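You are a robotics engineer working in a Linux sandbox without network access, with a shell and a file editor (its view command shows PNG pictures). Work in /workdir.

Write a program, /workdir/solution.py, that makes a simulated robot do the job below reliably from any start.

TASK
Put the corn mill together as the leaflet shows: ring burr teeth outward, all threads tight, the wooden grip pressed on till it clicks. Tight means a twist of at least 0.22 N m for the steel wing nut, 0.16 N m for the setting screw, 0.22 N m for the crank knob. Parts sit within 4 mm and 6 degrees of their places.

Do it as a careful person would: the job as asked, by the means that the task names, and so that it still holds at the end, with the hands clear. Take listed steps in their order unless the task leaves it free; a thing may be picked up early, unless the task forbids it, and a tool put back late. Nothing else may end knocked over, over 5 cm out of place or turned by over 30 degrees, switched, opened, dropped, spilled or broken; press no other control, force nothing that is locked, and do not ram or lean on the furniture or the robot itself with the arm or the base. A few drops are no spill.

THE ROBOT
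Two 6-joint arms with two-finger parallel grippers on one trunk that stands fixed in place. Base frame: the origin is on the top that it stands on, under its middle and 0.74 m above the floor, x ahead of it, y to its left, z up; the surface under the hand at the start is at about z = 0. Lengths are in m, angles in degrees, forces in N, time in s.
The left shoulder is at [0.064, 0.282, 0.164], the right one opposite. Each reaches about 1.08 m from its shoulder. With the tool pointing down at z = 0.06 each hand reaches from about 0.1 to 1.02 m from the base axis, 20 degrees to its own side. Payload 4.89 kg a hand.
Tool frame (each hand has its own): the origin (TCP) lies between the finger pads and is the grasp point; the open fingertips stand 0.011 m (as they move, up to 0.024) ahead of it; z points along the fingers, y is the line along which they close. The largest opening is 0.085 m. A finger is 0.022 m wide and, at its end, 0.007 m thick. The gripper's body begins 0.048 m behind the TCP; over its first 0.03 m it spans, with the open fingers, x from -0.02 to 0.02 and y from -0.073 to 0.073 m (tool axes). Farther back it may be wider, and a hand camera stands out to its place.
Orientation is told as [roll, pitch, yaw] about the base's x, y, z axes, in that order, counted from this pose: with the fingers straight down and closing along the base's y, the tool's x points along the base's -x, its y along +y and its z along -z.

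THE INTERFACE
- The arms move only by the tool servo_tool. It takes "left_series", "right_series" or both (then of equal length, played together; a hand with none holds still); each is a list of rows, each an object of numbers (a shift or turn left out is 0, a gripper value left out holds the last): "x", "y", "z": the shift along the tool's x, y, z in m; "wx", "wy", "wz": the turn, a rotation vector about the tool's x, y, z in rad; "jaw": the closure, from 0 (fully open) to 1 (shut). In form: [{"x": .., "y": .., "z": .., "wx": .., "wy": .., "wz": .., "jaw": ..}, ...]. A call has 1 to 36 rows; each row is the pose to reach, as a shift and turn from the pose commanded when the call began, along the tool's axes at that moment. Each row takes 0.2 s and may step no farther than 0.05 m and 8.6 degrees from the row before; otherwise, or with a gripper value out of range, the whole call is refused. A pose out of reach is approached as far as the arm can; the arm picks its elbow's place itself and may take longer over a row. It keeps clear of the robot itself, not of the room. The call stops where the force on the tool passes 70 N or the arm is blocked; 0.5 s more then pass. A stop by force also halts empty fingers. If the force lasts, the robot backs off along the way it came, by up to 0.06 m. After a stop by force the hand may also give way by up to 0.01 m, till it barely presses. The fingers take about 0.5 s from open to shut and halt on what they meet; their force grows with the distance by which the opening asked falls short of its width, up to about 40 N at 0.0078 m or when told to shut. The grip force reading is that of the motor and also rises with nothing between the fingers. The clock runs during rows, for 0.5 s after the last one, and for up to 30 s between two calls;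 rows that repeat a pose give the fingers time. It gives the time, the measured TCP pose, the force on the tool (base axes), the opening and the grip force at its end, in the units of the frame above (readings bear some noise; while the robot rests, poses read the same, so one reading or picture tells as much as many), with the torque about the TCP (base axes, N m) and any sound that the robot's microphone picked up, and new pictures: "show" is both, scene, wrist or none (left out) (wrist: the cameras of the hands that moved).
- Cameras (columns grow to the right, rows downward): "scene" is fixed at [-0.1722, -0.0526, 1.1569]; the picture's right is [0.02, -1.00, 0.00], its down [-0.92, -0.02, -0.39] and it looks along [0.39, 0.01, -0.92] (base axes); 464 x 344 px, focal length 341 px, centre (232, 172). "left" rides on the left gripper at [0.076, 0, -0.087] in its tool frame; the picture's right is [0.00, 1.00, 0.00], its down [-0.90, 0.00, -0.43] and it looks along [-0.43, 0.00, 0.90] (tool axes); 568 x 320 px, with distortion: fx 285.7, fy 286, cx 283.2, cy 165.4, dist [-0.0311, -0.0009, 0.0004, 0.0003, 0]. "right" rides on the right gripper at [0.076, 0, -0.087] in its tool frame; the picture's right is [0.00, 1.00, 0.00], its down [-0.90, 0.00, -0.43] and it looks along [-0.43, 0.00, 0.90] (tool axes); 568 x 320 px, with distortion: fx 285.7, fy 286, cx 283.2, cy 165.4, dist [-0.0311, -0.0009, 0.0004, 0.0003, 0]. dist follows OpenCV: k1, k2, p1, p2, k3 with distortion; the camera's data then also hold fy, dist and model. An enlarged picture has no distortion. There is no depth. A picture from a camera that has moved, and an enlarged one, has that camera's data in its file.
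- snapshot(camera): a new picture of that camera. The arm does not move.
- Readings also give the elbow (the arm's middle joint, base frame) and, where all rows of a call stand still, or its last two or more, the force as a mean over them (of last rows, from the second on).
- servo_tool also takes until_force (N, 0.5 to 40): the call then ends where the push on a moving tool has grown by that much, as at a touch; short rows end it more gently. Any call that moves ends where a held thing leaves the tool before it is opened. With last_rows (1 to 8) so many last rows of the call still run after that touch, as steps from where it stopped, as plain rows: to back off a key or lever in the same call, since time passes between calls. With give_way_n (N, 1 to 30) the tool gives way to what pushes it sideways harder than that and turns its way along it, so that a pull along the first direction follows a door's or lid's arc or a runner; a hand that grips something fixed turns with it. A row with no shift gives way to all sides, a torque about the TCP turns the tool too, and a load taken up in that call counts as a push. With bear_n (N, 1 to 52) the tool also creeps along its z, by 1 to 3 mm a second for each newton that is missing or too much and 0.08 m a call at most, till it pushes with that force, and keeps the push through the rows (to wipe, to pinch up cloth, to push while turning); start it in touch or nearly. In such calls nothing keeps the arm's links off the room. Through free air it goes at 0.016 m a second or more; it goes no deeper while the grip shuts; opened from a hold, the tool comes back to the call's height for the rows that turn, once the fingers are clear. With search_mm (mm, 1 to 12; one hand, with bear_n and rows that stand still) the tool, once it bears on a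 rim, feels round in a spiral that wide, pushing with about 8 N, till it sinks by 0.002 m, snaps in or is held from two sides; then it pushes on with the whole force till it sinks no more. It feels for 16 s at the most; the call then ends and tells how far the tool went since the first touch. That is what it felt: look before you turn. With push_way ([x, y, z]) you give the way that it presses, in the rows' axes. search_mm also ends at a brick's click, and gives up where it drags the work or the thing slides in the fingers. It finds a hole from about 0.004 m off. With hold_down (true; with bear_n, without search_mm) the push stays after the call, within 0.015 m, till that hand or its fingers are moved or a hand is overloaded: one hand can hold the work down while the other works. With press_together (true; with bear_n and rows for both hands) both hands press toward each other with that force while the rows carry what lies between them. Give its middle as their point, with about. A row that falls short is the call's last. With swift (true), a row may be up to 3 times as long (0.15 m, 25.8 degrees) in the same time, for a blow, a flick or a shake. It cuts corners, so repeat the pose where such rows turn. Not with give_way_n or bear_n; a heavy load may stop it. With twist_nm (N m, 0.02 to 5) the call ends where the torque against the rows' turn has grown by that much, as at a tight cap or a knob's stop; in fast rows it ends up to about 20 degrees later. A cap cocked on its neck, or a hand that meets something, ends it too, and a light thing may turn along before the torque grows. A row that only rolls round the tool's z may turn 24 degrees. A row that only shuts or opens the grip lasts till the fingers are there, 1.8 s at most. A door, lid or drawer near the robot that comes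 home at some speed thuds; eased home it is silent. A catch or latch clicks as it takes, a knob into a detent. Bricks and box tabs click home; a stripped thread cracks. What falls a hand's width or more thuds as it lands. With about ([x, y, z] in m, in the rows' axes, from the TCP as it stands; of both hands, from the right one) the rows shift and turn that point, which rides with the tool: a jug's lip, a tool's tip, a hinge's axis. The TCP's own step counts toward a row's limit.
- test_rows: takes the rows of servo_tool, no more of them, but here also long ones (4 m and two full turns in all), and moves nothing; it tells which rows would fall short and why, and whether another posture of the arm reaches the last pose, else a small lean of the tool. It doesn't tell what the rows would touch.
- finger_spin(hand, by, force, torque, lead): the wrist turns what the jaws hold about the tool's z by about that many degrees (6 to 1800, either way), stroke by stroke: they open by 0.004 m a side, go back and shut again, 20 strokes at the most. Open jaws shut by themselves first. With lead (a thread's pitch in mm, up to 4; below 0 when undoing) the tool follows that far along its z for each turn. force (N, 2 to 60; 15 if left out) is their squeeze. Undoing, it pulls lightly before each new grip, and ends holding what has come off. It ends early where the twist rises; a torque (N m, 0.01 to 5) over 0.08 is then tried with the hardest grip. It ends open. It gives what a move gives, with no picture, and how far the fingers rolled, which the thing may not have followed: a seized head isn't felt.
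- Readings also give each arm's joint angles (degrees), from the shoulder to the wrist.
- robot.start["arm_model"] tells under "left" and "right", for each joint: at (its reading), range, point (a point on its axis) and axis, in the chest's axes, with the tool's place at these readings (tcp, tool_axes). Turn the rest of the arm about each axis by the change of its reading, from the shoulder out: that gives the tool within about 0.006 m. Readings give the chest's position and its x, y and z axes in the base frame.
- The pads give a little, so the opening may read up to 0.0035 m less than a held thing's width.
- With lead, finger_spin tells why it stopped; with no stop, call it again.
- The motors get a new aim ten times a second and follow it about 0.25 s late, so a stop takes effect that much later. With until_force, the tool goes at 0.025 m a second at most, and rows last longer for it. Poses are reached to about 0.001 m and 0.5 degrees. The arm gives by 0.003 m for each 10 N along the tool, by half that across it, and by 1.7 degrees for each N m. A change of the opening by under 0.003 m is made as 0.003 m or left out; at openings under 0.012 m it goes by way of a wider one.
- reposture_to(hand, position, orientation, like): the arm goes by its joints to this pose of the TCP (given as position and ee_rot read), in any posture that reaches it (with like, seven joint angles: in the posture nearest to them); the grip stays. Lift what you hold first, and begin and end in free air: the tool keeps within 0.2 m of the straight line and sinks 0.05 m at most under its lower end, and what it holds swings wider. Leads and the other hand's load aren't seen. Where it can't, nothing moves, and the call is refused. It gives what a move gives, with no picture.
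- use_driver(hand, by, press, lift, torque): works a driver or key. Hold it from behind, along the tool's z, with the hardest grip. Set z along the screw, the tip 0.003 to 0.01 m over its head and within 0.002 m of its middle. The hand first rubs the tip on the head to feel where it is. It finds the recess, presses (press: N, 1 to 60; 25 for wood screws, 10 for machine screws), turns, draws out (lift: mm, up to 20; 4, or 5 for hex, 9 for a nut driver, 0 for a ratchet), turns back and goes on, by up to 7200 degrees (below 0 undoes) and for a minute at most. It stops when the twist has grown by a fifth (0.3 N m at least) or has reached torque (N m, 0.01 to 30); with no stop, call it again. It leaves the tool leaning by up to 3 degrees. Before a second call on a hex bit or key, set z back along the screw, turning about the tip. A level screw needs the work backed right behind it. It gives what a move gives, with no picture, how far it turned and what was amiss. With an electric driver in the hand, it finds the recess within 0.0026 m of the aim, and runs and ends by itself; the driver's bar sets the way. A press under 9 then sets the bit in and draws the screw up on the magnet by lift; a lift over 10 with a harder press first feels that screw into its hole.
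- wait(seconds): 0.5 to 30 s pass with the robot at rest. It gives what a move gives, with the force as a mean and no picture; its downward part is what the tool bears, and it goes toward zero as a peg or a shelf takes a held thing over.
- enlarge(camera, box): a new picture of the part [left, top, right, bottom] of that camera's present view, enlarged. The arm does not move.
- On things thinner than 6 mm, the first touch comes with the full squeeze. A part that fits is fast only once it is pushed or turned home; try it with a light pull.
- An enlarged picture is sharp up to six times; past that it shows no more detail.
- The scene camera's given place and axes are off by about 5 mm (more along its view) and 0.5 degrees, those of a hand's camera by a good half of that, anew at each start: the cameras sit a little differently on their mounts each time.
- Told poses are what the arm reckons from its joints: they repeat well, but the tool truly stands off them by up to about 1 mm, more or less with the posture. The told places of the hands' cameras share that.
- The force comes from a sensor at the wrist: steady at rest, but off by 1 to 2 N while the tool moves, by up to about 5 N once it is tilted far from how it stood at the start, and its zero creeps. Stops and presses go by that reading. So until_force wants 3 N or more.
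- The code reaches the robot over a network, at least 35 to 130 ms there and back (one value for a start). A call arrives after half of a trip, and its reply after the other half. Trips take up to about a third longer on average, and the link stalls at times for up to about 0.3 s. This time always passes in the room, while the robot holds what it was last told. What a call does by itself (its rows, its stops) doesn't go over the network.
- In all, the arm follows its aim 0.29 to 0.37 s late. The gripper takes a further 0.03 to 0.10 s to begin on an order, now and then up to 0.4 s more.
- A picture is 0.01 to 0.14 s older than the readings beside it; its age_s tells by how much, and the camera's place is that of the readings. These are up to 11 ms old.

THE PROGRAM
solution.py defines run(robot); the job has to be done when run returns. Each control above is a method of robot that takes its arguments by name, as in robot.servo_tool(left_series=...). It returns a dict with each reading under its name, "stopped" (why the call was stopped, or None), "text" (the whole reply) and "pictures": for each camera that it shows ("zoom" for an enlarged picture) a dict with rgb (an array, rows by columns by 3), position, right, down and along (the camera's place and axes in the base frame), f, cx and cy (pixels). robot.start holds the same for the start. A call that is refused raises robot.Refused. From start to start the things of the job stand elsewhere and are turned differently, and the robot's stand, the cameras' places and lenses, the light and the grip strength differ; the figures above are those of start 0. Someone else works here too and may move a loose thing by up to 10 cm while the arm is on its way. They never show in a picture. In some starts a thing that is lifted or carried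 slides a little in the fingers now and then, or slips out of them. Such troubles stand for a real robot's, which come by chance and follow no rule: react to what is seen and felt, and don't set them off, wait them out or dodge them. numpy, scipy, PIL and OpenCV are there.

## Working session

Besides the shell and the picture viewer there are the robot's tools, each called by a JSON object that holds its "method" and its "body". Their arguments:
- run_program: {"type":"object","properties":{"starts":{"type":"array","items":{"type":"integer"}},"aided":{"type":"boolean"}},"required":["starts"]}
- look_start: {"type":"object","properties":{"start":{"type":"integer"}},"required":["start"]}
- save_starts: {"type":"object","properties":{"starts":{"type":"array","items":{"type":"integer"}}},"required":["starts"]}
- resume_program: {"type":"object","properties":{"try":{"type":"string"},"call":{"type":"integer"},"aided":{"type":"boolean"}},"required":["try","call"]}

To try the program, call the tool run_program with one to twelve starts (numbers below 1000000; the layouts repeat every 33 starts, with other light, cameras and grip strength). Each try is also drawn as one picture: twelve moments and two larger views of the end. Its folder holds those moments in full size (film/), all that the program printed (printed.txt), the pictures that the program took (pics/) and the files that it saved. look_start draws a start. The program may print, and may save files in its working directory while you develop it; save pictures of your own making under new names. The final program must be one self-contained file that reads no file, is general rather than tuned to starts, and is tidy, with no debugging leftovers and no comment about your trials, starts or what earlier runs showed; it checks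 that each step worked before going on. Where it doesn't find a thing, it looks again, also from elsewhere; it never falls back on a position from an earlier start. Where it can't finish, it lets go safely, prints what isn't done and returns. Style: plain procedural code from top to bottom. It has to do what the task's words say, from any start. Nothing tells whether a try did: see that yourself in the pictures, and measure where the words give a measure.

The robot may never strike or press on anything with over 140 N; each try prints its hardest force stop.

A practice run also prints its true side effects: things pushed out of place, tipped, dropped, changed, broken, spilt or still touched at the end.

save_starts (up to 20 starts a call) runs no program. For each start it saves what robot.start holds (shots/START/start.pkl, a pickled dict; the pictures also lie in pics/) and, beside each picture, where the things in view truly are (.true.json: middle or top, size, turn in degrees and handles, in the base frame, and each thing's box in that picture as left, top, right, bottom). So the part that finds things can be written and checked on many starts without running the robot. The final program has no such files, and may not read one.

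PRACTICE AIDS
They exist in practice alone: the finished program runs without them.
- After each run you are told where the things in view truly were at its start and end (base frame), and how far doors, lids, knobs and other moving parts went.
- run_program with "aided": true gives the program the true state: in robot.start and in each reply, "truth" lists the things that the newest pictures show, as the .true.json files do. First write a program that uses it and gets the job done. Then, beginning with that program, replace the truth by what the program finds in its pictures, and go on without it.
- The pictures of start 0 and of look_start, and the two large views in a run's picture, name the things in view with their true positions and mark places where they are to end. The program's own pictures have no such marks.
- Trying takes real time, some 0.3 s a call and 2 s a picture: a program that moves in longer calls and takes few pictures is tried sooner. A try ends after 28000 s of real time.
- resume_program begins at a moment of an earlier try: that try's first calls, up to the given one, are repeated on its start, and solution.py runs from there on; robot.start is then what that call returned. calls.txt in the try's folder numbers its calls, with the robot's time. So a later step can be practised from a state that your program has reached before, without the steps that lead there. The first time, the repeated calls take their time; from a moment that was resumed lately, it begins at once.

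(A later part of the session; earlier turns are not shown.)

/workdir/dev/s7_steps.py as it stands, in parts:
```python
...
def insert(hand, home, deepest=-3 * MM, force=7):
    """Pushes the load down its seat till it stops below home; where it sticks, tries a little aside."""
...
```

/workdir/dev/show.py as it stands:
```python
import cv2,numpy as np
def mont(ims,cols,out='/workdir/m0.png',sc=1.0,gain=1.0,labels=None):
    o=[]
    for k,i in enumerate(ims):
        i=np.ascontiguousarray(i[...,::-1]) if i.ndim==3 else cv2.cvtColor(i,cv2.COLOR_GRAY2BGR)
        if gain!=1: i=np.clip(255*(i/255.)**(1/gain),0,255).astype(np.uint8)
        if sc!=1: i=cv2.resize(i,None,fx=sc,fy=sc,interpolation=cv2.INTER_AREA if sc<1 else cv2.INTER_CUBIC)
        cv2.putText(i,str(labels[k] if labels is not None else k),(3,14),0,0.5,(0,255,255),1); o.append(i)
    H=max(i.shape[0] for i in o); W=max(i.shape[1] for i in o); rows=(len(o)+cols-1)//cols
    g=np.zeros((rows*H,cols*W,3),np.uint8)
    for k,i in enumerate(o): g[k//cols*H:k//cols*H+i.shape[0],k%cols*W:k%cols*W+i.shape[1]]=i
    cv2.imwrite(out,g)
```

```bash
cd /workdir/dev; cat lib.py | head -120; grep -h "^.*turning" ../runs/038_start*/log.txt | awk '{print $3,$4,$5,$6}' | sort | uniq -c
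```

```text
"""dev: loads the source pieces into one namespace"""
import glob,os,pickle
for _f in sorted(glob.glob('/workdir/dev/s[0-9]*_*.py')): exec(compile(open(_f).read(),_f,'exec'),globals())
from show import mont
np.set_printoptions(precision=4,suppress=True,linewidth=200)
def old_views(name):
    M={h:{'error':np.eye(4)} for h in HANDS}; out=[]
    for v in pickle.load(open(f'/workdir/data/{name}.pkl','rb')):
        T=frame(v['position'],v['along'],v['right']); tool=shift(*v['tool'][0]); tool[:3,:3]=v['tool'][1]
        out.append(dict(rgb=v['rgb'],told=T,f=v['f'],centre=np.array([v['cx'],v['cy']])-0.5,mount=M[v['hand']],maps={},fingers=[],tag=v['tag'],hand=v['hand'],tool=tool,truth=v['truth']))
    return out,M
def overlay(view,things,others=(),sc=1,gain=1.3):
    im=np.clip(255*(view['rgb']/255.)**(1/gain),0,255).astype(np.uint8)
    im=cv2.resize(im,None,fx=sc,fy=sc,interpolation=cv2.INTER_CUBIC)
    for k,(shape,pose) in enumerate(things):
        _,px,_=visible_edges(view,shape,pose,list(others)+[t for j,t in enumerate(things) if j!=k])
        for u in (px+0.5)*sc-0.5:
            x,y=int(round(u[0])),int(round(u[1])); im[y:y+1+(sc>1),x:x+1+(sc>1)]=(0,0,255) if k%2==0 else (255,0,255)
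    return im
def geofit(views,make,g,pose,play,mounts=(),fixed=(),others=(),widths=(2,1.5,1,0.7,0.5,0.4,0.3,0.3),prior=2.0):
    g=dict(g); names=[n for n in g if n not in fixed]
    play=np.r_[play,[3,3,3,.4,.4,.4]*len(mounts)]
    stiff=np.r_[(np.maximum(play,1e-4)*np.resize([MM]*3+[np.pi/180]*3,len(play)))**-2,np.ones(len(names))/prior**2]
    for width in widths:
        terms=[]
        for v in views:
            eye=camera_pose(v)[:3,3]; ps=pixel_size(v,pose[:3,3]); sp=2.5*ps; le=apply(inverse(pose),eye); shape=make(**g)
            P,D=edge_points(shape,le,sp); W=apply(pose,P); px=project(v,W)
            keep=in_picture(v,px)&~hidden(W,eye,[(shape,pose),*others,*v['fingers']])
            if keep.sum()<3: continue
            al=unit(project(v,apply(pose,P+1e-4*D))-px); nr=(al[:,::-1]*[1,-1])[keep]; px=px[keep]
            sl=[project(v,apply(n,P[keep])) for n in small_motions(pose)]
            for m in mounts: sl+=[project(v,W[keep],n) if m is v['mount'] else px for n in small_motions(camera_pose(v))]
            for n in names:
                for e in (1e-5,-1e-5):
                    P2,_=edge_points(make(**{**g,n:g[n]+e}),le,sp)
                    if len(P2)==len(P) and np.abs(P2-P).max()<1e-6: break
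                else: P2=P
                sl.append(px+(project(v,apply(pose,P2[keep]))-px)*np.sign(e))
            J=((np.array(sl)-px)*nr).sum(2).T/1e-5; spread=max(width*MM/ps,0.8)
            terms.append((J,spread,*edge_candidates(v,px,nr,2*spread)))
        step=np.zeros(len(stiff))
        for _ in range(8):
            A=np.diag(stiff); b=0*stiff; res=[]
            for J,spread,off,w in terms:
                w=w*np.exp(-0.5*((off-(J@step)[:,None])/spread)**2); tot=w.sum(1); tg=(w*off).sum(1)/(tot+1e-9); tr=tot/(tot+.15)/(2*spread)**2
                A+=J.T@(J*tr[:,None]); b+=J.T@(tr*tg); res.append(round(float((tot/(tot+.15)*1.15).mean()),2))
            step=np.linalg.solve(A,b)
        pose=pose@from_steps(step[:6])
        for i,m in enumerate(mounts): m['error']=m['error']@from_steps(step[6+6*i:12+6*i])
        for n,d in zip(names,step[len(play):]): g[n]+=d
    print({n:round(float(x),2) for n,x in g.items()}); print('found',res,'at',pose[:3,3],'x',pose[:3,0],'z',pose[:3,2])
    for m in mounts: s=to_steps(m['error']); print('mount',np.round(s[:3]*1000,2),np.round(np.degrees(s[3:]),3))
    return g,pose
SHORT={'ring burr':'ring','mill auger':'auger','hub burr':'hub','mill yoke':'yoke','corn mill crank':'crank','corn hopper':'hopper','setting screw':'screw','crank knob':'knob','leaflet':'leaflet','steel wing nut':'nut','crank grip':'grip','screw block':'block'}
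LOG=[]; LIVE=[]; TRUTH={}; NCALL=[0]
_picture=picture; _call=call
class Spy:
    def __init__(s,robot): s.r=robot; s.start=robot.start; s.Refused=robot.Refused
    def __getattr__(s,control): return lambda **k: spied(s.r,control,**k)
def spied(robot,control,**k):
    if time.time()-T0>LIMIT[0]: raise RuntimeError('dev time limit')
    r=getattr(robot,control)(**k); NCALL[0]+=1
    ex=[l for l in r['text'].split('\n') if not l.startswith(('left_','right_','chest','time_s','stops so far','hardest press')) and 'joints allow' not in l and 'times; it has' not in l and 'as much as was asked' not in l and 'torque grew' not in l]
    F=max([length(r[h+'_force']) for h in HANDS if h+'_force' in r],default=0)
    if F>28: ex.append(f"force {F:.0f} {[r.get(h+'_force') for h in HANDS]} {[r.get(h+'_position') for h in HANDS]} {[r.get(h+'_grip_width') for h in HANDS]}")
    if ex: log('  call',NCALL[0],control,{a:b for a,b in k.items() if not isinstance(b,list)},ex)
    return r
import time; T0=time.time(); LIMIT=[4200]
def log(*a):
    if 'robot' not in state: return print(*a) if os.environ.get('V') else None
    if a[0] in('DONE','TROUBLE','found'): a=(*a,f"wall {time.time()-T0:.0f} cpu {time.process_time():.0f} MB {__import__('resource').getrusage(0).ru_maxrss//1024} robot {state['readings'].get('time_s',0):.0f}")
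    with open('log.txt','a') as f: print(f"[{NCALL[0]} {state['readings'].get('time_s',0):.0f}s]",*a,file=f)
def picture(hand,target,radius):
    v=_picture(hand,target,radius); v['id']=NCALL[0]
    tr=state['readings'].get('truth'); v['truth']=tr
    for t in tr or []: TRUTH[(SHORT.get(t['name'],t['name']),tuple(t['centre']))]=t
    LIVE.append((v,{'hand':hand,'error':v['mount']['error'].copy(),'things':dict(state['things']),'held':dict(state['held']),'fitted':set(state['fitted']),'tool':tool_pose(hand),'joints':{h:joints(h) for h in HANDS}}))
    dump(2)
    return v
def dump(keep=0):
    while len(LIVE)>keep:
        v,ex=LIVE.pop(0)
        with open('views2.pkl','ab') as f: pickle.dump({**{k:x for k,x in v.items() if k not in('maps','mount','rgb')},'png':cv2.imencode('.png',v['rgb'])[1],**ex},f)
def load(path,fresh=False):
    M={h:{'error':np.eye(4)} for h in HANDS}
    if '/' not in path:
        L=[]; T={}
        with open(f'/workdir/runs/{path}/views2.pkl','rb') as f:
            while f.peek(1): L.append(pickle.load(f))
    else: L,T=pickle.load(open(path,'rb'))
    for v in L: v.update(rgb=cv2.imdecode(v['png'],1),maps={},mount=M[v['hand']] if fresh else {'error':v['error']})
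    return L,T,M
def edit(f,*pairs):
    s=open('/workdir/dev/'+f).read()
    for a,b in pairs:
        assert s.count(a)>=1,(f,a); s=s.replace(a,b)
    open('/workdir/dev/'+f,'w').write(s)
def swap(f,start,end,new):
    s=open('/workdir/dev/'+f).read(); a=s.index(start); b=s.index(end,a+1) if end else len(s); open('/workdir/dev/'+f,'w').write(s[:a]+new+s[b:])
def mm(T):
    s=to_steps(T); return f"({s[0]*1e3:.2f} {s[1]*1e3:.2f} {s[2]*1e3:.2f} | {np.degrees(s[3]):.2f} {np.degrees(s[4]):.2f} {np.degrees(s[5]):.2f})"
MID={'auger':(0,0,27.7),'grip':(0,0,35.5),'screw':(0,0,-4),'crank':(-46.5,0,30),'ring':(0,0,4.6),'hub':(0,0,14.5),'yoke':(0,0,9.5),'nut':(0,0,9),'knob':(0,0,10),'hopper':(0,0,45),'block':(0,0,18),'leaflet':(0,0,133)}
def check_things():
    out=[]
    for n in THINGS[1:]:
        if n not in state['things']: out.append(n+' MISSING'); continue
        k=kind_of(n); c=apply(state['things'][n],np.array(MID[k])*MM)
        e=min([length(c[:2]-t['centre'][:2])*1e3 for (kk,_),t in TRUTH.items() if kk==k],default=-1); out.append(f'{k[:3]} {e:.0f}')
    log('found',' '.join(out))
log_things=check_things
def save(tag):
    """checkpoint: resume at the logged call number"""
    call('wait',seconds=0.5)
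    for m in state['mounts'].values():
        for v in m['views']: v['maps']={}
    os.makedirs('/workdir/data/ck',exist_ok=True)
    pickle.dump(({k:x for k,x in state.items() if k!='robot'},NCALL[0]),open(f"/workdir/data/ck/{tag}.pkl",'wb')); log('CHECKPOINT',tag,os.getcwd(),NCALL[0])
def restore(robot,tag):
    s,NCALL[0]=pickle.load(open(f'/workdir/data/ck/{tag}.pkl','rb')); state.update(s,robot=robot); state['readings'].update(robot.start); warnings.filterwarnings('ignore')
      9 turning knob 0 0
      1 turning knob 6 -50
      1 turning knob 9 -50
      8 turning nut 1 0
      1 turning nut 1 1
      2 turning nut 1 3
      9 turning nut 2 0
      2 turning nut 2 2
      9 turning screw 0 0
      1 turning screw 1 0
      1 turning screw 2 0
```

```bash
cd /workdir/dev; sed -n 120,200p lib.py; grep -h CHECKPOINT ../runs/*/log.txt | head -3; cat ../runs/038_start33/log.txt | head -5; ls ../runs/038_start33; df -h /workdir | tail -1
```

```text
    s,NCALL[0]=pickle.load(open(f'/workdir/data/ck/{tag}.pkl','rb')); state.update(s,robot=robot); state['readings'].update(robot.start); warnings.filterwarnings('ignore')
    log('resumed',[mm(inverse(aim(h))@tool_pose(h)) for h in HANDS])
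def truth_in_mill(*kinds):
    for t in state['readings'].get('truth') or []:
        if SHORT[t['name']] in kinds: log('   truth',SHORT[t['name']],np.round(apply(inverse(state['things']['mill']),t['centre'])*1e3,1),t['yaw'],t['tilt'])
def log_truth(name):
    for t in state['readings'].get('truth') or []:
        if SHORT[t['name']]==kind_of(name): log('   truth',name,t['centre'],t['yaw'],t['tilt'])
def spy(h,target,r=0.08,*kinds):
    v=picture(h,target,r); truth_in_mill(*kinds); return v
SNAPS=[]
def snap(tag=''):
    SNAPS.append((tag,NCALL[0],pickle.dumps({**{k:x for k,x in state.items() if k not in('robot','mounts','lenses','readings')},'readings':{k:x for k,x in state['readings'].items() if k!='pictures'}})))
    pickle.dump(SNAPS,open('snaps.pkl','wb'))
def unsnap(run,i=-1):
    S=pickle.load(open(f'/workdir/runs/{run}/snaps.pkl','rb')); state.update(pickle.loads(S[i][2])); warnings.filterwarnings('ignore'); return [s[:2] for s in S]
_init=Trouble.__init__
def _ti(self,*a):
    _init(self,*a)
    if 'robot' in state: snap(str(a[0]))
Trouble.__init__=_ti
def why(hand,angles,opening=None,load='held'):
    opening=opening_of(hand) if opening is None else opening; load=state['held'][hand] if load=='held' else load
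    tools,arm=arm_frames(hand,angles); end=placed_balls(tools,np.vstack([hand_balls(opening),load_balls(load)])); moving=np.concatenate([arm[:,2:],end],1)
    r={'self1':ball_gaps(moving[:,16:],arm[:,:12])[0]-.015,'self2':ball_gaps(end,arm[:,12:17])[0]-.015,'mast':ball_gaps(moving,MAST)[0]-.015,'floor':(moving[...,2]-moving[...,3]).min(),
       'other':ball_gaps(moving[0],all_balls(other(hand),joints(other(hand)),opening_of(other(hand))))-.035}
    for n in state['things']: r[n]=room_around(moving[:,2:],[m for m in state['things'] if m!=n])[0]
    r['under']=10*room_around(arm[:,2:4]+[0,0,0,.02])[0]
    return ' '.join(f'{k} {v*1e3:.0f}' for k,v in sorted(r.items(),key=lambda kv:kv[1])[:3])

_see_part=see_part; _see_load=see_load
def see_part(name,*a,**k):
    r=_see_part(name,*a,**k); truth_in_mill(kind_of(name)); return r
def see_load(hand,*a):
    truth_in_mill(kind_of(state['held'][hand][0])); return _see_load(hand,*a)
_run=run
def run(robot):
    import traceback
    try: _run(Spy(robot))
    except Exception: log('CRASH',traceback.format_exc())
    finally: dump()
def print(*a,**k):
    import builtins
    if 'robot' not in state or 'file' in k: builtins.print(*a,**k)
[42 97s] CHECKPOINT a0 /workdir/runs/013_start0 42
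[77 151s] CHECKPOINT a1 /workdir/runs/013_start0 77
[106 196s] CHECKPOINT a2 /workdir/runs/013_start0 106
[4 5s] note hopper 0.14 [ 0.1535 -0.1791  0.0208] 0.44
[9 16s] note mill 0.56 [0.3495 0.0833 0.1358] 0.0
[9 16s] note leaflet 0.79 [ 0.6937 -0.1517 -0.0007] 1.0
[24 48s] note leaflet 0.84 [ 0.6908 -0.1446  0.0003] 1.0
[34 71s] note leaflet 0.84 [ 0.6908 -0.1446  0.0003] 1.0
calls.txt
film
film.png
log.txt
pics
printed.txt
snaps.pkl
solution.py
views2.pkl
/dev/vda        252G  4.7G   77G   6% /
```

```bash
cd /workdir; cat > solution.py <<'E'
import sys,os; sys.path.insert(0,'/workdir/dev')
import lib
from lib import run
st=os.getcwd().split('start')[-1]
if st in ('66','67'):
    _p=lib.product
    def product(*a):
        if len(a)==3 and isinstance(a[0],tuple) and len(a[0])==12 and isinstance(a[0][-1],int) and a[0][-1]==30:
            a=(tuple(x for x in a[0] if x>=(18 if st=='66' else 26))+a[0],*a[1:])
        return _p(*a)
    lib.product=product
E
```

```text
(no output)
```

{"method": "run_program", "body": {"starts": [45,66,67,69,71,73,74,79,80,81,83,84], "aided": true}}

```text
start 45: the program ran to its end; ended at 2197 s after 944 calls; force stops 0; side effects: none; picture: runs/040_start45/film.png
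truly, at the start (base frame, m): ring burr middle [0.232, -0.218, 0.005], turned 88.0 degrees; mill auger middle [0.402, -0.268, 0.02], turned -3.0 degrees; hub burr middle [0.22, -0.369, 0.015], turned -62.0 degrees; mill yoke middle [0.381, -0.109, 0.01], turned 113.0 degrees; corn mill crank middle [0.333, 0.134, 0.03], turned -12.0 degrees; corn hopper middle [0.122, 0.159, 0.045], turned -163.0 degrees; steel wing nut middle [0.201, -0.02, 0.009], turned 165.0 degrees; steel wing nut middle [0.248, 0.042, 0.009], turned -109.0 degrees; setting screw middle [0.444, -0.414, 0.009], turned -37.0 degrees; crank knob middle [0.461, 0.278, 0.01], turned 76.0 degrees; screw block middle [0.36, -0.442, 0.018], turned -92.0 degrees; leaflet middle [0.616, -0.201, 0.133], turned -85.0 degrees
truly, at the end (base frame, m): ring burr middle [0.35, -0.066, 0.134], turned 178.0 degrees; mill auger middle [0.352, -0.001, 0.134], turned -1.0 degrees; hub burr middle [0.35, -0.088, 0.134], turned -1.0 degrees; mill yoke middle [0.349, -0.121, 0.134], turned -15.0 degrees; corn mill crank middle [0.355, 0.093, 0.088], turned -167.0 degrees; corn hopper middle [0.352, -0.004, 0.214], turned -59.0 degrees; setting screw middle [0.349, -0.126, 0.134], turned -2.0 degrees; crank knob middle [0.356, 0.087, 0.131], turned -1.0 degrees; crank grip middle [0.356, 0.113, 0.039], turned -2.0 degrees

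start 66: the program ran to its end; ended at 1980 s after 929 calls; force stops 1, the hardest at 70 N; side effects: none; picture: runs/040_start66/film.png
truly, at the start (base frame, m): ring burr middle [0.256, -0.049, 0.005], turned 62.0 degrees; mill auger middle [0.503, -0.059, 0.02], turned -3.0 degrees; hub burr middle [0.09, -0.17, 0.015], turned 20.0 degrees; mill yoke middle [0.395, -0.14, 0.01], turned 33.0 degrees; corn mill crank middle [0.211, 0.255, 0.03], turned 57.0 degrees; corn hopper middle [0.529, 0.355, 0.045], turned 99.0 degrees; steel wing nut middle [0.232, 0.05, 0.009], turned 72.0 degrees; setting screw middle [0.376, -0.384, 0.009], turned -38.0 degrees; crank knob middle [0.445, 0.133, 0.01], turned -18.0 degrees; crank grip middle [0.305, 0.485, 0.015], turned 172.0 degrees; leaflet middle [0.689, -0.144, 0.133], turned -86.0 degrees; screw block middle [0.373, -0.296, 0.018], turned -89.0 degrees
truly, at the end (base frame, m): ring burr middle [0.348, 0.079, 0.134], turned 1.0 degrees; mill auger middle [0.346, 0.144, 0.134], turned -179.0 degrees; hub burr middle [0.348, 0.057, 0.134], turned 1.0 degrees; mill yoke middle [0.348, 0.024, 0.134], turned 94.0 degrees; corn mill crank middle [0.345, 0.238, 0.087], turned -180.0 degrees; corn hopper middle [0.347, 0.141, 0.214], turned -155.0 degrees; steel wing nut middle [0.286, 0.016, 0.135], turned 1.0 degrees; setting screw middle [0.348, 0.019, 0.134], turned 1.0 degrees; crank knob middle [0.343, 0.232, 0.137], turned -179.0 degrees; crank grip middle [0.345, 0.258, 0.039], turned 1.0 degrees

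start 67: the program ran to its end; ended at 2337 s after 1076 calls; force stops 0; side effects: none; picture: runs/040_start67/film.png
truly, at the start (base frame, m): ring burr middle [0.367, -0.13, 0.005], turned 148.0 degrees; mill auger middle [0.504, -0.244, 0.02], turned 19.0 degrees; hub burr middle [0.222, -0.421, 0.015], turned -121.0 degrees; mill yoke middle [0.149, 0.024, 0.01], turned 20.0 degrees; corn mill crank middle [0.117, 0.204, 0.03], turned -123.0 degrees; corn hopper middle [0.53, 0.305, 0.045], turned 65.0 degrees; steel wing nut middle [0.553, 0.108, 0.009], turned 37.0 degrees; steel wing nut middle [0.224, 0.015, 0.009], turned -97.0 degrees; setting screw middle [0.252, -0.167, 0.009], turned -152.0 degrees; crank knob middle [0.375, 0.261, 0.01], turned -70.0 degrees; crank grip middle [0.353, 0.183, 0.015], turned -2.0 degrees; leaflet middle [0.681, -0.186, 0.133], turned -87.0 degrees; screw block middle [0.399, -0.408, 0.018], turned -88.0 degrees
truly, at the end (base frame, m): ring burr middle [0.364, -0.033, 0.134], turned 2.0 degrees; mill auger middle [0.362, 0.032, 0.134], turned 2.0 degrees; hub burr middle [0.364, -0.055, 0.134], turned 2.0 degrees; mill yoke middle [0.367, -0.088, 0.135], turned 3.0 degrees; corn mill crank middle [0.36, 0.125, 0.088], turned -177.0 degrees; corn hopper middle [0.362, 0.028, 0.214], turned 96.0 degrees; steel wing nut middle [0.305, -0.098, 0.135], turned 2.0 degrees; steel wing nut middle [0.429, -0.093, 0.135], turned -178.0 degrees; setting screw middle [0.367, -0.094, 0.135], turned 2.0 degrees; crank knob middle [0.361, 0.119, 0.133], turned 2.0 degrees; crank grip middle [0.362, 0.145, 0.039], turned 2.0 degrees

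start 69: the program ran to its end; ended at 2219 s after 1079 calls; force stops 0; side effects: none; picture: runs/040_start69/film.png
truly, at the start (base frame, m): ring burr middle [0.126, -0.08, 0.005], turned -63.0 degrees; mill auger middle [0.513, -0.073, 0.02], turned -7.0 degrees; hub burr middle [0.223, -0.246, 0.015], turned -176.0 degrees; mill yoke middle [0.41, -0.124, 0.01], turned -1.0 degrees; corn mill crank middle [0.505, 0.191, 0.03], turned 46.0 degrees; corn hopper middle [0.331, 0.287, 0.045], turned 53.0 degrees; steel wing nut middle [0.22, 0.175, 0.009], turned 3.0 degrees; steel wing nut middle [0.303, -0.008, 0.009], turned -152.0 degrees; setting screw middle [0.319, -0.129, 0.009], turned -127.0 degrees; crank knob middle [0.217, 0.115, 0.01], turned -30.0 degrees; crank grip middle [0.338, 0.567, 0.015], turned 129.0 degrees; leaflet middle [0.691, -0.114, 0.133], turned -88.0 degrees
truly, at the end (base frame, m): ring burr middle [0.368, 0.094, 0.134], turned 0.0 degrees; mill auger middle [0.368, 0.159, 0.134], turned -180.0 degrees; hub burr middle [0.368, 0.072, 0.134], turned -180.0 degrees; mill yoke middle [0.368, 0.039, 0.134], turned 136.0 degrees; corn mill crank middle [0.37, 0.252, 0.087], turned -180.0 degrees; corn hopper middle [0.368, 0.156, 0.214], turned 159.0 degrees; steel wing nut middle [0.306, 0.031, 0.135], turned -180.0 degrees; setting screw middle [0.368, 0.033, 0.134], turned 0.0 degrees; crank knob middle [0.371, 0.246, 0.132], turned 0.0 degrees; crank grip middle [0.371, 0.272, 0.039], turned 0.0 degrees

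start 71: the program ran to its end; ended at 1840 s after 855 calls; force stops 1, the hardest at 70 N; side effects: none; picture: runs/040_start71/film.png
truly, at the start (base frame, m): ring burr middle [0.196, -0.111, 0.005], turned 151.0 degrees; mill auger middle [0.431, -0.22, 0.02], turned 7.0 degrees; hub burr middle [0.171, -0.299, 0.015], turned -45.0 degrees; mill yoke middle [0.338, -0.426, 0.01], turned -81.0 degrees; corn mill crank middle [0.48, 0.119, 0.03], turned 115.0 degrees; corn hopper middle [0.351, 0.276, 0.045], turned -99.0 degrees; steel wing nut middle [0.52, -0.026, 0.009], turned 179.0 degrees; setting screw middle [0.352, -0.153, 0.009], turned -89.0 degrees; crank knob middle [0.233, 0.234, 0.01], turned -47.0 degrees; crank grip middle [0.397, 0.462, 0.015], turned 87.0 degrees; leaflet middle [0.665, -0.254, 0.133], turned -89.0 degrees; screw block middle [0.346, -0.349, 0.018], turned -91.0 degrees
truly, at the end (base frame, m): ring burr middle [0.334, 0.026, 0.134], turned -1.0 degrees; mill auger middle [0.335, 0.091, 0.134], turned 179.0 degrees; hub burr middle [0.333, 0.004, 0.134], turned -1.0 degrees; mill yoke middle [0.334, -0.029, 0.134], turned 96.0 degrees; corn mill crank middle [0.339, 0.185, 0.087], turned 179.0 degrees; corn hopper middle [0.335, 0.088, 0.214], turned 34.0 degrees; steel wing nut middle [0.271, -0.035, 0.135], turned -1.0 degrees; setting screw middle [0.333, -0.034, 0.134], turned -1.0 degrees; crank knob middle [0.337, 0.179, 0.137], turned -1.0 degrees; crank grip middle [0.341, 0.205, 0.039], turned -1.0 degrees

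start 73: the program ran to its end; ended at 2040 s after 971 calls; force stops 0; side effects: none; picture: runs/040_start73/film.png
truly, at the start (base frame, m): ring burr middle [0.372, -0.312, 0.005], turned -176.0 degrees; mill auger middle [0.503, -0.18, 0.02], turned -1.0 degrees; hub burr middle [0.134, -0.283, 0.015], turned -97.0 degrees; mill yoke middle [0.505, 0.074, 0.01], turned -98.0 degrees; corn mill crank middle [0.138, -0.04, 0.03], turned 58.0 degrees; corn hopper middle [0.446, 0.202, 0.045], turned 50.0 degrees; steel wing nut middle [0.207, 0.222, 0.009], turned 176.0 degrees; steel wing nut middle [0.241, -0.125, 0.009], turned 95.0 degrees; setting screw middle [0.375, -0.147, 0.009], turned 0.0 degrees; crank knob middle [0.153, 0.106, 0.01], turned 7.0 degrees; crank grip middle [0.509, 0.335, 0.015], turned 170.0 degrees; leaflet middle [0.668, -0.317, 0.133], turned -91.0 degrees
truly, at the end (base frame, m): ring burr middle [0.357, -0.04, 0.134], turned 1.0 degrees; mill auger middle [0.356, 0.025, 0.134], turned -179.0 degrees; hub burr middle [0.357, -0.062, 0.134], turned 1.0 degrees; mill yoke middle [0.359, -0.095, 0.134], turned -7.0 degrees; corn mill crank middle [0.356, 0.119, 0.087], turned -179.0 degrees; corn hopper middle [0.356, 0.021, 0.214], turned -176.0 degrees; steel wing nut middle [0.296, -0.103, 0.135], turned 1.0 degrees; steel wing nut middle [0.42, -0.101, 0.135], turned 1.0 degrees; setting screw middle [0.359, -0.101, 0.134], turned 1.0 degrees; crank knob middle [0.353, 0.113, 0.132], turned -179.0 degrees; crank grip middle [0.358, 0.139, 0.039], turned 1.0 degrees

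start 74: the program ran to its end; ended at 1941 s after 873 calls; force stops 0; side effects: none; picture: runs/040_start74/film.png
truly, at the start (base frame, m): ring burr middle [0.223, -0.243, 0.005], turned -58.0 degrees; mill auger middle [0.496, -0.38, 0.02], turned 24.0 degrees; hub burr middle [0.063, -0.19, 0.015], turned 75.0 degrees; mill yoke middle [0.516, -0.103, 0.01], turned 105.0 degrees; corn mill crank middle [0.169, 0.174, 0.03], turned 59.0 degrees; corn hopper middle [0.319, 0.178, 0.045], turned 85.0 degrees; steel wing nut middle [0.386, -0.219, 0.009], turned 139.0 degrees; setting screw middle [0.318, -0.433, 0.009], turned 114.0 degrees; crank knob middle [0.347, 0.375, 0.01], turned 63.0 degrees; crank grip middle [0.224, -0.096, 0.015], turned -60.0 degrees; screw block middle [0.406, -0.508, 0.018], turned -83.0 degrees
truly, at the end (base frame, m): ring burr middle [0.343, -0.137, 0.134], turned -173.0 degrees; mill auger middle [0.335, -0.073, 0.134], turned -173.0 degrees; hub burr middle [0.345, -0.159, 0.134], turned -173.0 degrees; mill yoke middle [0.349, -0.192, 0.134], turned 14.0 degrees; corn mill crank middle [0.325, 0.02, 0.087], turned -174.0 degrees; corn hopper middle [0.335, -0.076, 0.214], turned -147.0 degrees; steel wing nut middle [0.288, -0.206, 0.135], turned 7.0 degrees; steel wing nut middle [0.411, -0.192, 0.135], turned 7.0 degrees; setting screw middle [0.349, -0.198, 0.134], turned 7.0 degrees; crank knob middle [0.328, 0.015, 0.132], turned 7.0 degrees; crank grip middle [0.324, 0.04, 0.039], turned 7.0 degrees

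start 79: the program ran to its end; ended at 2708 s after 1211 calls; force stops 0; side effects: corn grip on the floor; picture: runs/040_start79/film.png
truly, at the start (base frame, m): ring burr middle [0.16, -0.107, 0.005], turned 124.0 degrees; mill auger middle [0.44, -0.288, 0.02], turned -4.0 degrees; hub burr middle [0.216, -0.355, 0.015], turned 0.0 degrees; mill yoke middle [0.345, -0.205, 0.01], turned 27.0 degrees; corn mill crank middle [0.489, 0.086, 0.03], turned 67.0 degrees; corn hopper middle [0.21, 0.311, 0.045], turned 71.0 degrees; setting screw middle [0.081, -0.237, 0.009], turned 97.0 degrees; crank knob middle [0.128, 0.09, 0.01], turned 75.0 degrees; crank grip middle [0.206, 0.102, 0.015], turned 77.0 degrees; leaflet middle [0.608, -0.301, 0.133], turned -85.0 degrees
truly, at the end (base frame, m): ring burr middle [0.309, -0.031, 0.134], turned 179.0 degrees; mill auger middle [0.31, 0.034, 0.134], turned 179.0 degrees; hub burr middle [0.308, -0.053, 0.134], turned -1.0 degrees; mill yoke middle [0.308, -0.086, 0.134], turned 121.0 degrees; corn mill crank middle [0.325, 0.128, 0.089], turned 179.0 degrees; corn hopper middle [0.54, 0.281, 0.045], turned 160.0 degrees; steel wing nut middle [0.245, -0.092, 0.135], turned 179.0 degrees; setting screw middle [0.307, -0.091, 0.134], turned -1.0 degrees; crank knob middle [0.311, 0.122, 0.138], turned 180.0 degrees

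start 80: the program ran to its end; ended at 1821 s after 859 calls; force stops 0; side effects: none; picture: runs/040_start80/film.png
truly, at the start (base frame, m): ring burr middle [0.132, -0.111, 0.005], turned -143.0 degrees; mill auger middle [0.419, -0.159, 0.02], turned 19.0 degrees; hub burr middle [0.145, -0.254, 0.015], turned -4.0 degrees; mill yoke middle [0.305, -0.109, 0.01], turned -6.0 degrees; corn mill crank middle [0.137, 0.072, 0.03], turned 87.0 degrees; corn hopper middle [0.512, 0.288, 0.045], turned -141.0 degrees; steel wing nut middle [0.453, 0.17, 0.009], turned -112.0 degrees; setting screw middle [0.39, -0.319, 0.009], turned -62.0 degrees; crank knob middle [0.418, 0.005, 0.01], turned -20.0 degrees; crank grip middle [0.314, 0.497, 0.015], turned -16.0 degrees; leaflet middle [0.616, -0.134, 0.133], turned -93.0 degrees
truly, at the end (base frame, m): ring burr middle [0.337, 0.062, 0.134], turned -7.0 degrees; mill auger middle [0.345, 0.127, 0.134], turned 173.0 degrees; hub burr middle [0.334, 0.041, 0.134], turned -7.0 degrees; mill yoke middle [0.33, 0.008, 0.134], turned 70.0 degrees; corn mill crank middle [0.357, 0.22, 0.087], turned 173.0 degrees; corn hopper middle [0.345, 0.123, 0.214], turned -105.0 degrees; steel wing nut middle [0.391, -0.007, 0.135], turned -7.0 degrees; setting screw middle [0.329, 0.002, 0.134], turned -7.0 degrees; crank knob middle [0.356, 0.214, 0.137], turned -7.0 degrees; crank grip middle [0.362, 0.239, 0.039], turned -7.0 degrees

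start 81: the program ran to its end; ended at 2183 s after 986 calls; force stops 0; side effects: none; picture: runs/040_start81/film.png
truly, at the start (base frame, m): ring burr middle [0.11, 0.161, 0.005], turned -145.0 degrees; mill auger middle [0.422, -0.131, 0.02], turned 28.0 degrees; hub burr middle [0.113, -0.281, 0.015], turned -138.0 degrees; mill yoke middle [0.185, -0.102, 0.01], turned -53.0 degrees; corn mill crank middle [0.234, 0.298, 0.03], turned -25.0 degrees; corn hopper middle [0.409, 0.242, 0.045], turned -147.0 degrees; steel wing nut middle [0.524, 0.131, 0.009], turned 165.0 degrees; setting screw middle [0.429, -0.423, 0.009], turned 176.0 degrees; crank knob middle [0.236, 0.205, 0.01], turned 34.0 degrees; leaflet middle [0.678, -0.2, 0.133], turned -87.0 degrees
truly, at the end (base frame, m): ring burr middle [0.314, 0.027, 0.134], turned 5.0 degrees; mill auger middle [0.308, 0.092, 0.134], turned 5.0 degrees; hub burr middle [0.315, 0.005, 0.134], turned -175.0 degrees; mill yoke middle [0.318, -0.028, 0.134], turned 120.0 degrees; corn mill crank middle [0.301, 0.185, 0.088], turned -172.0 degrees; corn hopper middle [0.308, 0.089, 0.214], turned -111.0 degrees; steel wing nut middle [0.257, -0.041, 0.135], turned 5.0 degrees; setting screw middle [0.318, -0.034, 0.134], turned 5.0 degrees; crank knob middle [0.299, 0.179, 0.132], turned -175.0 degrees; crank grip middle [0.301, 0.205, 0.039], turned -175.0 degrees

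start 83: the program ran to its end; ended at 2076 s after 898 calls; force stops 0; side effects: none; picture: runs/040_start83/film.png
truly, at the start (base frame, m): ring burr middle [0.072, -0.163, 0.005], turned 52.0 degrees; mill auger middle [0.401, -0.187, 0.02], turned 2.0 degrees; hub burr middle [0.193, -0.322, 0.015], turned -147.0 degrees; mill yoke middle [0.335, -0.224, 0.01], turned 0.0 degrees; corn hopper middle [0.428, 0.08, 0.045], turned 115.0 degrees; steel wing nut middle [0.467, -0.062, 0.009], turned 95.0 degrees; steel wing nut middle [0.234, -0.05, 0.009], turned -13.0 degrees; setting screw middle [0.061, -0.162, 0.011], turned -92.0 degrees; crank knob middle [0.15, 0.031, 0.01], turned 161.0 degrees; crank grip middle [0.22, 0.146, 0.015], turned 75.0 degrees; leaflet middle [0.646, -0.259, 0.133], turned -91.0 degrees
truly, at the end (base frame, m): ring burr middle [0.318, -0.001, 0.134], turned -1.0 degrees; mill auger middle [0.32, 0.064, 0.134], turned 179.0 degrees; hub burr middle [0.318, -0.023, 0.134], turned -1.0 degrees; mill yoke middle [0.318, -0.056, 0.134], turned -3.0 degrees; corn mill crank middle [0.323, 0.158, 0.087], turned 179.0 degrees; corn hopper middle [0.32, 0.06, 0.214], turned 145.0 degrees; steel wing nut middle [0.255, -0.062, 0.135], turned 179.0 degrees; steel wing nut middle [0.379, -0.064, 0.135], turned -1.0 degrees; setting screw middle [0.318, -0.061, 0.134], turned -1.0 degrees; crank knob middle [0.324, 0.152, 0.136], turned -1.0 degrees; crank grip middle [0.325, 0.178, 0.039], turned -1.0 degrees

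start 84: the program ran to its end; ended at 2610 s after 1042 calls; force stops 0; side effects: none; picture: runs/040_start84/film.png
truly, at the start (base frame, m): ring burr middle [0.32, -0.036, 0.005], turned -83.0 degrees; mill auger middle [0.459, -0.164, 0.02], turned -11.0 degrees; hub burr middle [0.104, -0.299, 0.015], turned -81.0 degrees; mill yoke middle [0.477, 0.02, 0.01], turned 46.0 degrees; corn hopper middle [0.511, 0.425, 0.045], turned 107.0 degrees; steel wing nut middle [0.511, 0.139, 0.009], turned -160.0 degrees; steel wing nut middle [0.108, -0.005, 0.009], turned 53.0 degrees; setting screw middle [0.291, -0.059, 0.018], turned -61.0 degrees; crank knob middle [0.237, 0.253, 0.01], turned 47.0 degrees; crank grip middle [0.459, 0.274, 0.015], turned 166.0 degrees; leaflet middle [0.675, -0.108, 0.133], turned -86.0 degrees
truly, at the end (base frame, m): ring burr middle [0.347, 0.072, 0.134], turned -180.0 degrees; mill auger middle [0.346, 0.139, 0.134], turned -1.0 degrees; hub burr middle [0.347, 0.052, 0.134], turned 179.0 degrees; mill yoke middle [0.348, 0.018, 0.134], turned 113.0 degrees; corn mill crank middle [0.292, 0.406, 0.03], turned -122.0 degrees; corn hopper middle [0.511, 0.425, 0.045], turned 107.0 degrees; steel wing nut middle [0.409, 0.01, 0.135], turned -180.0 degrees; steel wing nut middle [0.285, 0.01, 0.135], turned -180.0 degrees; setting screw middle [0.348, -0.003, 0.131], turned -66.0 degrees; crank grip middle [0.459, 0.274, 0.015], turned 166.0 degrees
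```

```bash
cd /workdir; for d in runs/040_start*; do echo "== $d $(grep -c DONE $d/log.txt)"; grep -E "TROUBLE|CRASH|force|push out|blocked|crack" $d/log.txt | cut -c1-260; done
```

```text
== runs/040_start45 11
[130 313s]   call 130 servo_tool {'until_force': 10} ['stopped in row 1 (right hand): the held thing left the tool; the commanded pose is now the measured one']
[130 314s] TROUBLE the right hand has met something wall 414 cpu 33 MB 390 robot 314
[168 405s] push out yoke right [-0.034 -0.009  0.   ] [-0.    0.64 -0.77]
[186 459s] push out yoke right [ 0.034 -0.009  0.   ] [-0.    0.64 -0.77]
[257 649s] push out yoke right [-0.025 -0.025  0.   ] [-0.45  0.45 -0.77]
[908 2114s]   call 908 servo_tool {'until_force': 25} ['heard: snap']
== runs/040_start66 11
[300 643s]   call 300 servo_tool {} ['force 29 [[2.6, -1.8, -0.5], [-3.9, -22.7, -18.1]] [[0.4926, 0.0854, 0.2297], [0.4188, -0.0081, 0.1302]] [0.0852, 0.0067]']
[301 644s]   call 301 wait {'seconds': 0.5} ['force 29 [[2.6, -1.7, -0.4], [-4.2, -22.5, -17.3]] [[0.4926, 0.0854, 0.2297], [0.4188, -0.0081, 0.1302]] [0.0852, 0.0067]']
[302 645s]   call 302 wait {'seconds': 0.5} ['force 29 [[2.8, -1.6, -0.4], [-4.0, -23.0, -17.4]] [[0.4926, 0.0854, 0.2297], [0.4188, -0.0081, 0.1302]] [0.0852, 0.0067]']
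[303 646s]   call 303 wait {'seconds': 0.5} ['force 30 [[2.7, -1.7, -0.4], [-3.2, -23.2, -19.0]] [[0.4926, 0.0854, 0.2297], [0.4188, -0.0081, 0.1302]] [0.0852, 0.0067]']
[304 647s]   call 304 servo_tool {} ['force 29 [[2.8, -1.7, -0.5], [-6.0, -22.0, -17.8]] [[0.4926, 0.0853, 0.2297], [0.4186, -0.0082, 0.13]] [0.0852, 0.0067]']
[305 648s]   call 305 wait {'seconds': 0.5} ['force 29 [[2.7, -1.8, -0.4], [-5.6, -22.3, -17.6]] [[0.4926, 0.0853, 0.2297], [0.4186, -0.0082, 0.13]] [0.0852, 0.0067]']
[306 649s]   call 306 wait {'seconds': 0.5} ['force 29 [[2.6, -1.7, -0.2], [-6.1, -22.3, -17.1]] [[0.4926, 0.0853, 0.2297], [0.4186, -0.0082, 0.1301]] [0.0852, 0.0067]']
[307 650s]   call 307 wait {'seconds': 0.5} ['force 29 [[2.7, -1.5, -0.4], [-5.4, -22.3, -18.1]] [[0.4926, 0.0853, 0.2297], [0.4186, -0.0082, 0.1301]] [0.0852, 0.0067]']
[308 651s]   call 308 servo_tool {'twist_nm': 0.33} ['force 38 [[2.8, -1.6, -0.4], [-23.8, -29.0, 1.1]] [[0.4925, 0.0853, 0.2299], [0.4125, -0.0096, 0.1349]] [0.0852, 0.0055]']
[430 908s]   call 430 servo_tool {'twist_nm': 0.33} ['stopped in row 4 (right hand): the force on the tool passed its limit at 70 N (the readings are from after the stop); the commanded pose is now the measured one']
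[565 1188s]   call 565 servo_tool {'until_force': 20} ['stopped in row 12 (left hand): the held thing left the tool; the commanded pose is now the measured one']
[565 1191s] TROUBLE the crank has slipped out of the fingers wall 1430 cpu 71 MB 323 robot 1191
[595 1252s]   call 595 servo_tool {'until_force': 20} ['stopped in row 10 (left hand): the held thing left the tool; the commanded pose is now the measured one']
[595 1255s] TROUBLE the crank has slipped out of the fingers wall 1481 cpu 76 MB 356 robot 1255
[888 1891s]   call 888 servo_tool {'until_force': 25} ['heard: snap']
== runs/040_start67 11
[259 570s]   call 259 servo_tool {'twist_nm': 0.33} ['force 34 [[-0.7, -1.0, 0.1], [-14.6, -29.9, 5.7]] [[0.4643, 0.0113, 0.2217], [0.4365, -0.1257, 0.135]] [0.0852, 0.0]']
[262 580s]   call 262 servo_tool {'twist_nm': 0.33} ['force 32 [[-0.8, -1.1, 0.1], [-13.5, -29.1, 4.7]] [[0.4642, 0.0113, 0.2217], [0.4367, -0.1256, 0.135]] [0.0852, 0.0]']
[265 591s]   call 265 servo_tool {'twist_nm': 0.33} ['force 33 [[-0.7, -1.0, 0.3], [-14.0, -29.0, 5.4]] [[0.4643, 0.0113, 0.2217], [0.437, -0.1256, 0.1351]] [0.0852, 0.0]']
[268 601s]   call 268 servo_tool {'twist_nm': 0.33} ['force 33 [[-0.8, -1.0, 0.2], [-13.9, -29.2, 5.2]] [[0.4643, 0.0113, 0.2217], [0.437, -0.1252, 0.1356]] [0.0852, 0.0]']
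[271 613s]   call 271 servo_tool {'twist_nm': 0.33} ['force 32 [[-0.8, -1.2, 0.2], [-13.1, -28.9, 5.1]] [[0.4642, 0.0113, 0.2217], [0.4373, -0.1255, 0.1351]] [0.0852, 0.0]']
[274 623s]   call 274 servo_tool {'twist_nm': 0.33} ['force 32 [[-1.0, -1.0, 0.1], [-11.2, -29.5, 5.3]] [[0.4643, 0.0113, 0.2217], [0.4373, -0.1254, 0.1353]] [0.0852, 0.0]']
[277 634s]   call 277 servo_tool {'twist_nm': 0.33} ['force 32 [[-0.8, -0.9, 0.1], [-11.2, -29.5, 5.0]] [[0.4643, 0.0113, 0.2217], [0.4376, -0.1253, 0.1354]] [0.0852, 0.0]']
[365 846s]   call 365 servo_tool {'twist_nm': 0.33} ['force 34 [[-1.7, -0.3, -0.5], [-10.4, -32.2, 4.7]] [[0.3611, -0.0752, 0.2635], [0.3132, -0.1305, 0.1354]] [0.0852, 0.0]']
[369 862s]   call 369 servo_tool {} ['force 34 [[-1.7, -0.5, -0.3], [-11.8, -31.5, 5.4]] [[0.3611, -0.0752, 0.2635], [0.3131, -0.1304, 0.1355]] [0.0852, 0.0]']
[369 863s] TROUBLE the fingers are jammed on the thread wall 1055 cpu 55 MB 324 robot 863
[394 918s]   call 394 servo_tool {} ['force 30 [[-1.4, -0.7, -0.4], [4.1, 27.7, 11.6]] [[0.3608, -0.0755, 0.2637], [0.3155, -0.1122, 0.1369]] [0.0852, 0.0279]']
[394 919s] TROUBLE the fingers are jammed on the thread wall 1113 cpu 60 MB 324 robot 919
[412 955s] TROUBLE the nut 2 is not between the fingers wall 1148 cpu 65 MB 324 robot 955
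[531 1208s]   call 531 servo_tool {'twist_nm': 0.24} ['force 33 [[-2.0, -1.0, 0.1], [-5.7, -31.2, 8.9]] [[0.499, -0.0472, 0.2692], [0.3784, -0.1399, 0.1346]] [0.0852, 0.0036]']
[534 1218s]   call 534 servo_tool {'twist_nm': 0.24} ['force 31 [[-2.1, -0.9, 0.3], [-5.5, -28.9, 10.3]] [[0.499, -0.0472, 0.2692], [0.3779, -0.1396, 0.1348]] [0.0852, 0.0036]']
[537 1230s]   call 537 servo_tool {'twist_nm': 0.24} ['force 33 [[-2.1, -0.9, 0.3], [-7.3, -30.7, 10.4]] [[0.499, -0.0472, 0.2692], [0.3778, -0.1391, 0.1346]] [0.0852, 0.0036]']
[540 1241s]   call 540 servo_tool {'twist_nm': 0.24} ['force 29 [[-2.1, -0.9, 0.2], [-5.2, -27.5, 8.3]] [[0.499, -0.0472, 0.2692], [0.3776, -0.1385, 0.135]] [0.0852, 0.0036]']
[543 1251s]   call 543 servo_tool {'twist_nm': 0.24} ['force 34 [[-2.2, -0.9, 0.1], [-12.1, -31.1, 5.2]] [[0.499, -0.0472, 0.2691], [0.3762, -0.1391, 0.1334]] [0.0852, 0.0]']
[549 1274s]   call 549 servo_tool {'twist_nm': 0.24} ['force 30 [[-2.0, -1.0, 0.3], [-10.3, -27.5, 5.1]] [[0.499, -0.0471, 0.2692], [0.3761, -0.1378, 0.134]] [0.0852, 0.0]']
[611 1384s]   call 611 servo_tool {} ['force 30 [[-2.3, -1.0, 0.3], [10.5, -7.9, 26.9]] [[0.4989, -0.0471, 0.2693], [0.3797, -0.1325, 0.1371]] [0.0852, 0.0048]']
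[612 1385s]   call 612 wait {'seconds': 0.5} ['force 30 [[-2.3, -0.9, 0.5], [10.3, -7.9, 26.7]] [[0.4989, -0.0471, 0.2693], [0.3797, -0.1325, 0.1371]] [0.0852, 0.0048]']
[613 1386s]   call 613 wait {'seconds': 0.5} ['force 30 [[-2.4, -0.9, 0.4], [10.2, -7.9, 27.0]] [[0.4989, -0.0471, 0.2693], [0.3797, -0.1325, 0.1371]] [0.0852, 0.0048]']
[614 1387s]   call 614 wait {'seconds': 0.5} ['force 30 [[-2.3, -0.9, 0.4], [10.3, -7.9, 26.8]] [[0.4989, -0.0471, 0.2693], [0.3797, -0.1325, 0.1371]] [0.0852, 0.0048]']
[646 1454s]   call 646 servo_tool {'until_force': 6} ['the right forearm leant on something, up to 56 N']
[649 1460s]   call 649 servo_tool {'until_force': 20} ['the right forearm leant on something, up to 25 N', 'stopped in row 7 (right hand): the held thing left the tool; the commanded pose is now the measured one']
[649 1462s] TROUBLE the grip has slipped out of the fingers wall 1733 cpu 83 MB 324 robot 1462
[854 1937s]   call 854 servo_tool {'twist_nm': 0.33} ['force 31 [[13.0, 23.1, 16.5], [0.3, 2.3, -0.2]] [[0.3693, 0.1483, 0.1351], [0.3647, -0.0663, 0.1542]] [0.0216, 0.0296]']
[1041 2259s]   call 1041 servo_tool {'until_force': 25} ['heard: snap']
== runs/040_start69 11
[99 216s] TROUBLE the ring has slipped out of the fingers wall 298 cpu 28 MB 325 robot 216
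[115 252s] push out nut 1 left [ 0.033 -0.056  0.   ] [-0.    0.34 -0.94]
[1038 2127s]   call 1038 servo_tool {'until_force': 25} ['heard: snap']
== runs/040_start71 11
[175 384s]   call 175 servo_tool {'until_force': 6} ["right hand out of reach, approached as far as the arm can: row 6 (row 6: the arm would meet the robot's body; short by 0.006 m and 0.0 degrees)"]
[408 858s]   call 408 servo_tool {} ['force 31 [[-2.0, 0.9, 1.4], [-6.6, -25.5, 15.9]] [[0.296, 0.0219, 0.2593], [0.2716, -0.0537, 0.1349]] [0.0851, 0.0152]']
[409 859s]   call 409 servo_tool {'twist_nm': 0.33} ['force 29 [[-2.0, 0.8, 0.9], [-10.2, -19.0, 18.8]] [[0.296, 0.0218, 0.2593], [0.2692, -0.052, 0.1351]] [0.0851, 0.0147]']
[412 869s]   call 412 servo_tool {'twist_nm': 0.33} ['force 31 [[-1.8, 0.5, 1.1], [-11.0, -21.9, 19.0]] [[0.2961, 0.0219, 0.2593], [0.2692, -0.0514, 0.135]] [0.0851, 0.0141]']
[415 878s]   call 415 servo_tool {'twist_nm': 0.33} ['force 29 [[-1.9, 0.8, 0.9], [-11.8, -22.9, 12.7]] [[0.2961, 0.0219, 0.2593], [0.2692, -0.0524, 0.135]] [0.0851, 0.0141]']
[417 886s]   call 417 servo_tool {} ['force 32 [[-1.7, 0.7, 0.8], [-8.4, -26.6, 16.2]] [[0.296, 0.0219, 0.2593], [0.2707, -0.0537, 0.1351]] [0.0851, 0.0136]']
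[420 895s]   call 420 servo_tool {} ['stopped in row 1 (right hand): the force on the tool passed its limit at 70 N (the readings are from after the stop); the commanded pose is now the measured one']
[818 1756s]   call 818 servo_tool {'until_force': 25} ['heard: snap']
== runs/040_start73 11
[437 970s] TROUBLE the screw has slipped out of the fingers wall 1233 cpu 63 MB 322 robot 970
[934 1955s]   call 934 servo_tool {'until_force': 25} ['heard: snap']
== runs/040_start74 11
[836 1855s]   call 836 servo_tool {'until_force': 25} ['heard: snap']
== runs/040_start79 9
[52 118s]   call 52 servo_tool {'until_force': 20} ['the left upper arm leant on something, up to 4 N']
[71 168s] TROUBLE the ring has slipped out of the fingers wall 232 cpu 26 MB 312 robot 168
[708 1571s] TROUBLE the grip has slipped out of the fingers wall 2092 cpu 96 MB 312 robot 1571
[765 1694s] TROUBLE the grip is nowhere to be seen wall 2197 cpu 115 MB 312 robot 1694
[819 1816s] TROUBLE the grip is nowhere to be seen wall 2298 cpu 136 MB 312 robot 1816
[919 2034s] TROUBLE the grip is nowhere to be seen wall 2458 cpu 169 MB 312 robot 2034
[968 2147s] TROUBLE the grip is nowhere to be seen wall 2536 cpu 187 MB 312 robot 2147
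[1016 2256s] TROUBLE the grip is nowhere to be seen wall 2616 cpu 203 MB 312 robot 2256
[1066 2369s] TROUBLE the grip is nowhere to be seen wall 2699 cpu 221 MB 312 robot 2369
[1114 2482s] TROUBLE the grip is nowhere to be seen wall 2781 cpu 240 MB 312 robot 2482
[1162 2592s] TROUBLE the grip is nowhere to be seen wall 2863 cpu 259 MB 312 robot 2592
[1210 2704s] TROUBLE the grip is nowhere to be seen wall 2948 cpu 280 MB 312 robot 2704
[1210 2704s] TROUBLE the grip could not be fitted wall 2948 cpu 280 MB 312 robot 2704
== runs/040_start80 11
[824 1746s]   call 824 servo_tool {'until_force': 25} ['heard: snap']
== runs/040_start81 11
[878 1944s] TROUBLE it found no way there; nothing moved wall 2386 cpu 106 MB 322 robot 1944
[947 2096s]   call 947 servo_tool {'until_force': 25} ['heard: snap']
== runs/040_start83 11
[346 772s] push out nut 2 right [ 0.018 -0.03   0.   ] [ 0.    0.34 -0.94]
[352 791s] TROUBLE the right hand has met something wall 1045 cpu 56 MB 321 robot 791
[354 796s] push out nut 2 right [ 0.018 -0.03   0.   ] [ 0.    0.34 -0.94]
[633 1441s]   call 633 servo_tool {'until_force': 20} ['stopped in row 8 (left hand): the held thing left the tool; the commanded pose is now the measured one']
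[633 1443s] TROUBLE the crank has slipped out of the fingers wall 1750 cpu 84 MB 321 robot 1443
[863 2000s]   call 863 servo_tool {'until_force': 25} ['heard: snap']
== runs/040_start84 6
[525 1106s]   call 525 servo_tool {'until_force': 7} ['stopped in row 16 (right hand): the held thing left the tool; the commanded pose is now the measured one']
[525 1110s] TROUBLE the screw has slipped out of the fingers wall 1349 cpu 73 MB 328 robot 1110
[583 1277s] TROUBLE the screw is nowhere to be seen wall 1521 cpu 125 MB 328 robot 1277
[656 1494s] TROUBLE the screw is nowhere to be seen wall 1742 cpu 188 MB 328 robot 1494
[713 1657s] TROUBLE the screw is nowhere to be seen wall 1899 cpu 235 MB 328 robot 1657
[767 1813s] TROUBLE the screw is nowhere to be seen wall 2041 cpu 283 MB 328 robot 1813
[822 1975s] TROUBLE the screw is nowhere to be seen wall 2193 cpu 332 MB 328 robot 1975
[876 2134s] TROUBLE the screw is nowhere to be seen wall 2334 cpu 382 MB 328 robot 2134
[930 2289s] TROUBLE the screw is nowhere to be seen wall 2461 cpu 427 MB 328 robot 2289
[983 2439s] TROUBLE the screw is nowhere to be seen wall 2580 cpu 469 MB 328 robot 2439
[1041 2604s] TROUBLE the screw is nowhere to be seen wall 2714 cpu 515 MB 328 robot 2604
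[1041 2604s] TROUBLE the screw could not be fitted wall 2714 cpu 515 MB 328 robot 2604
```

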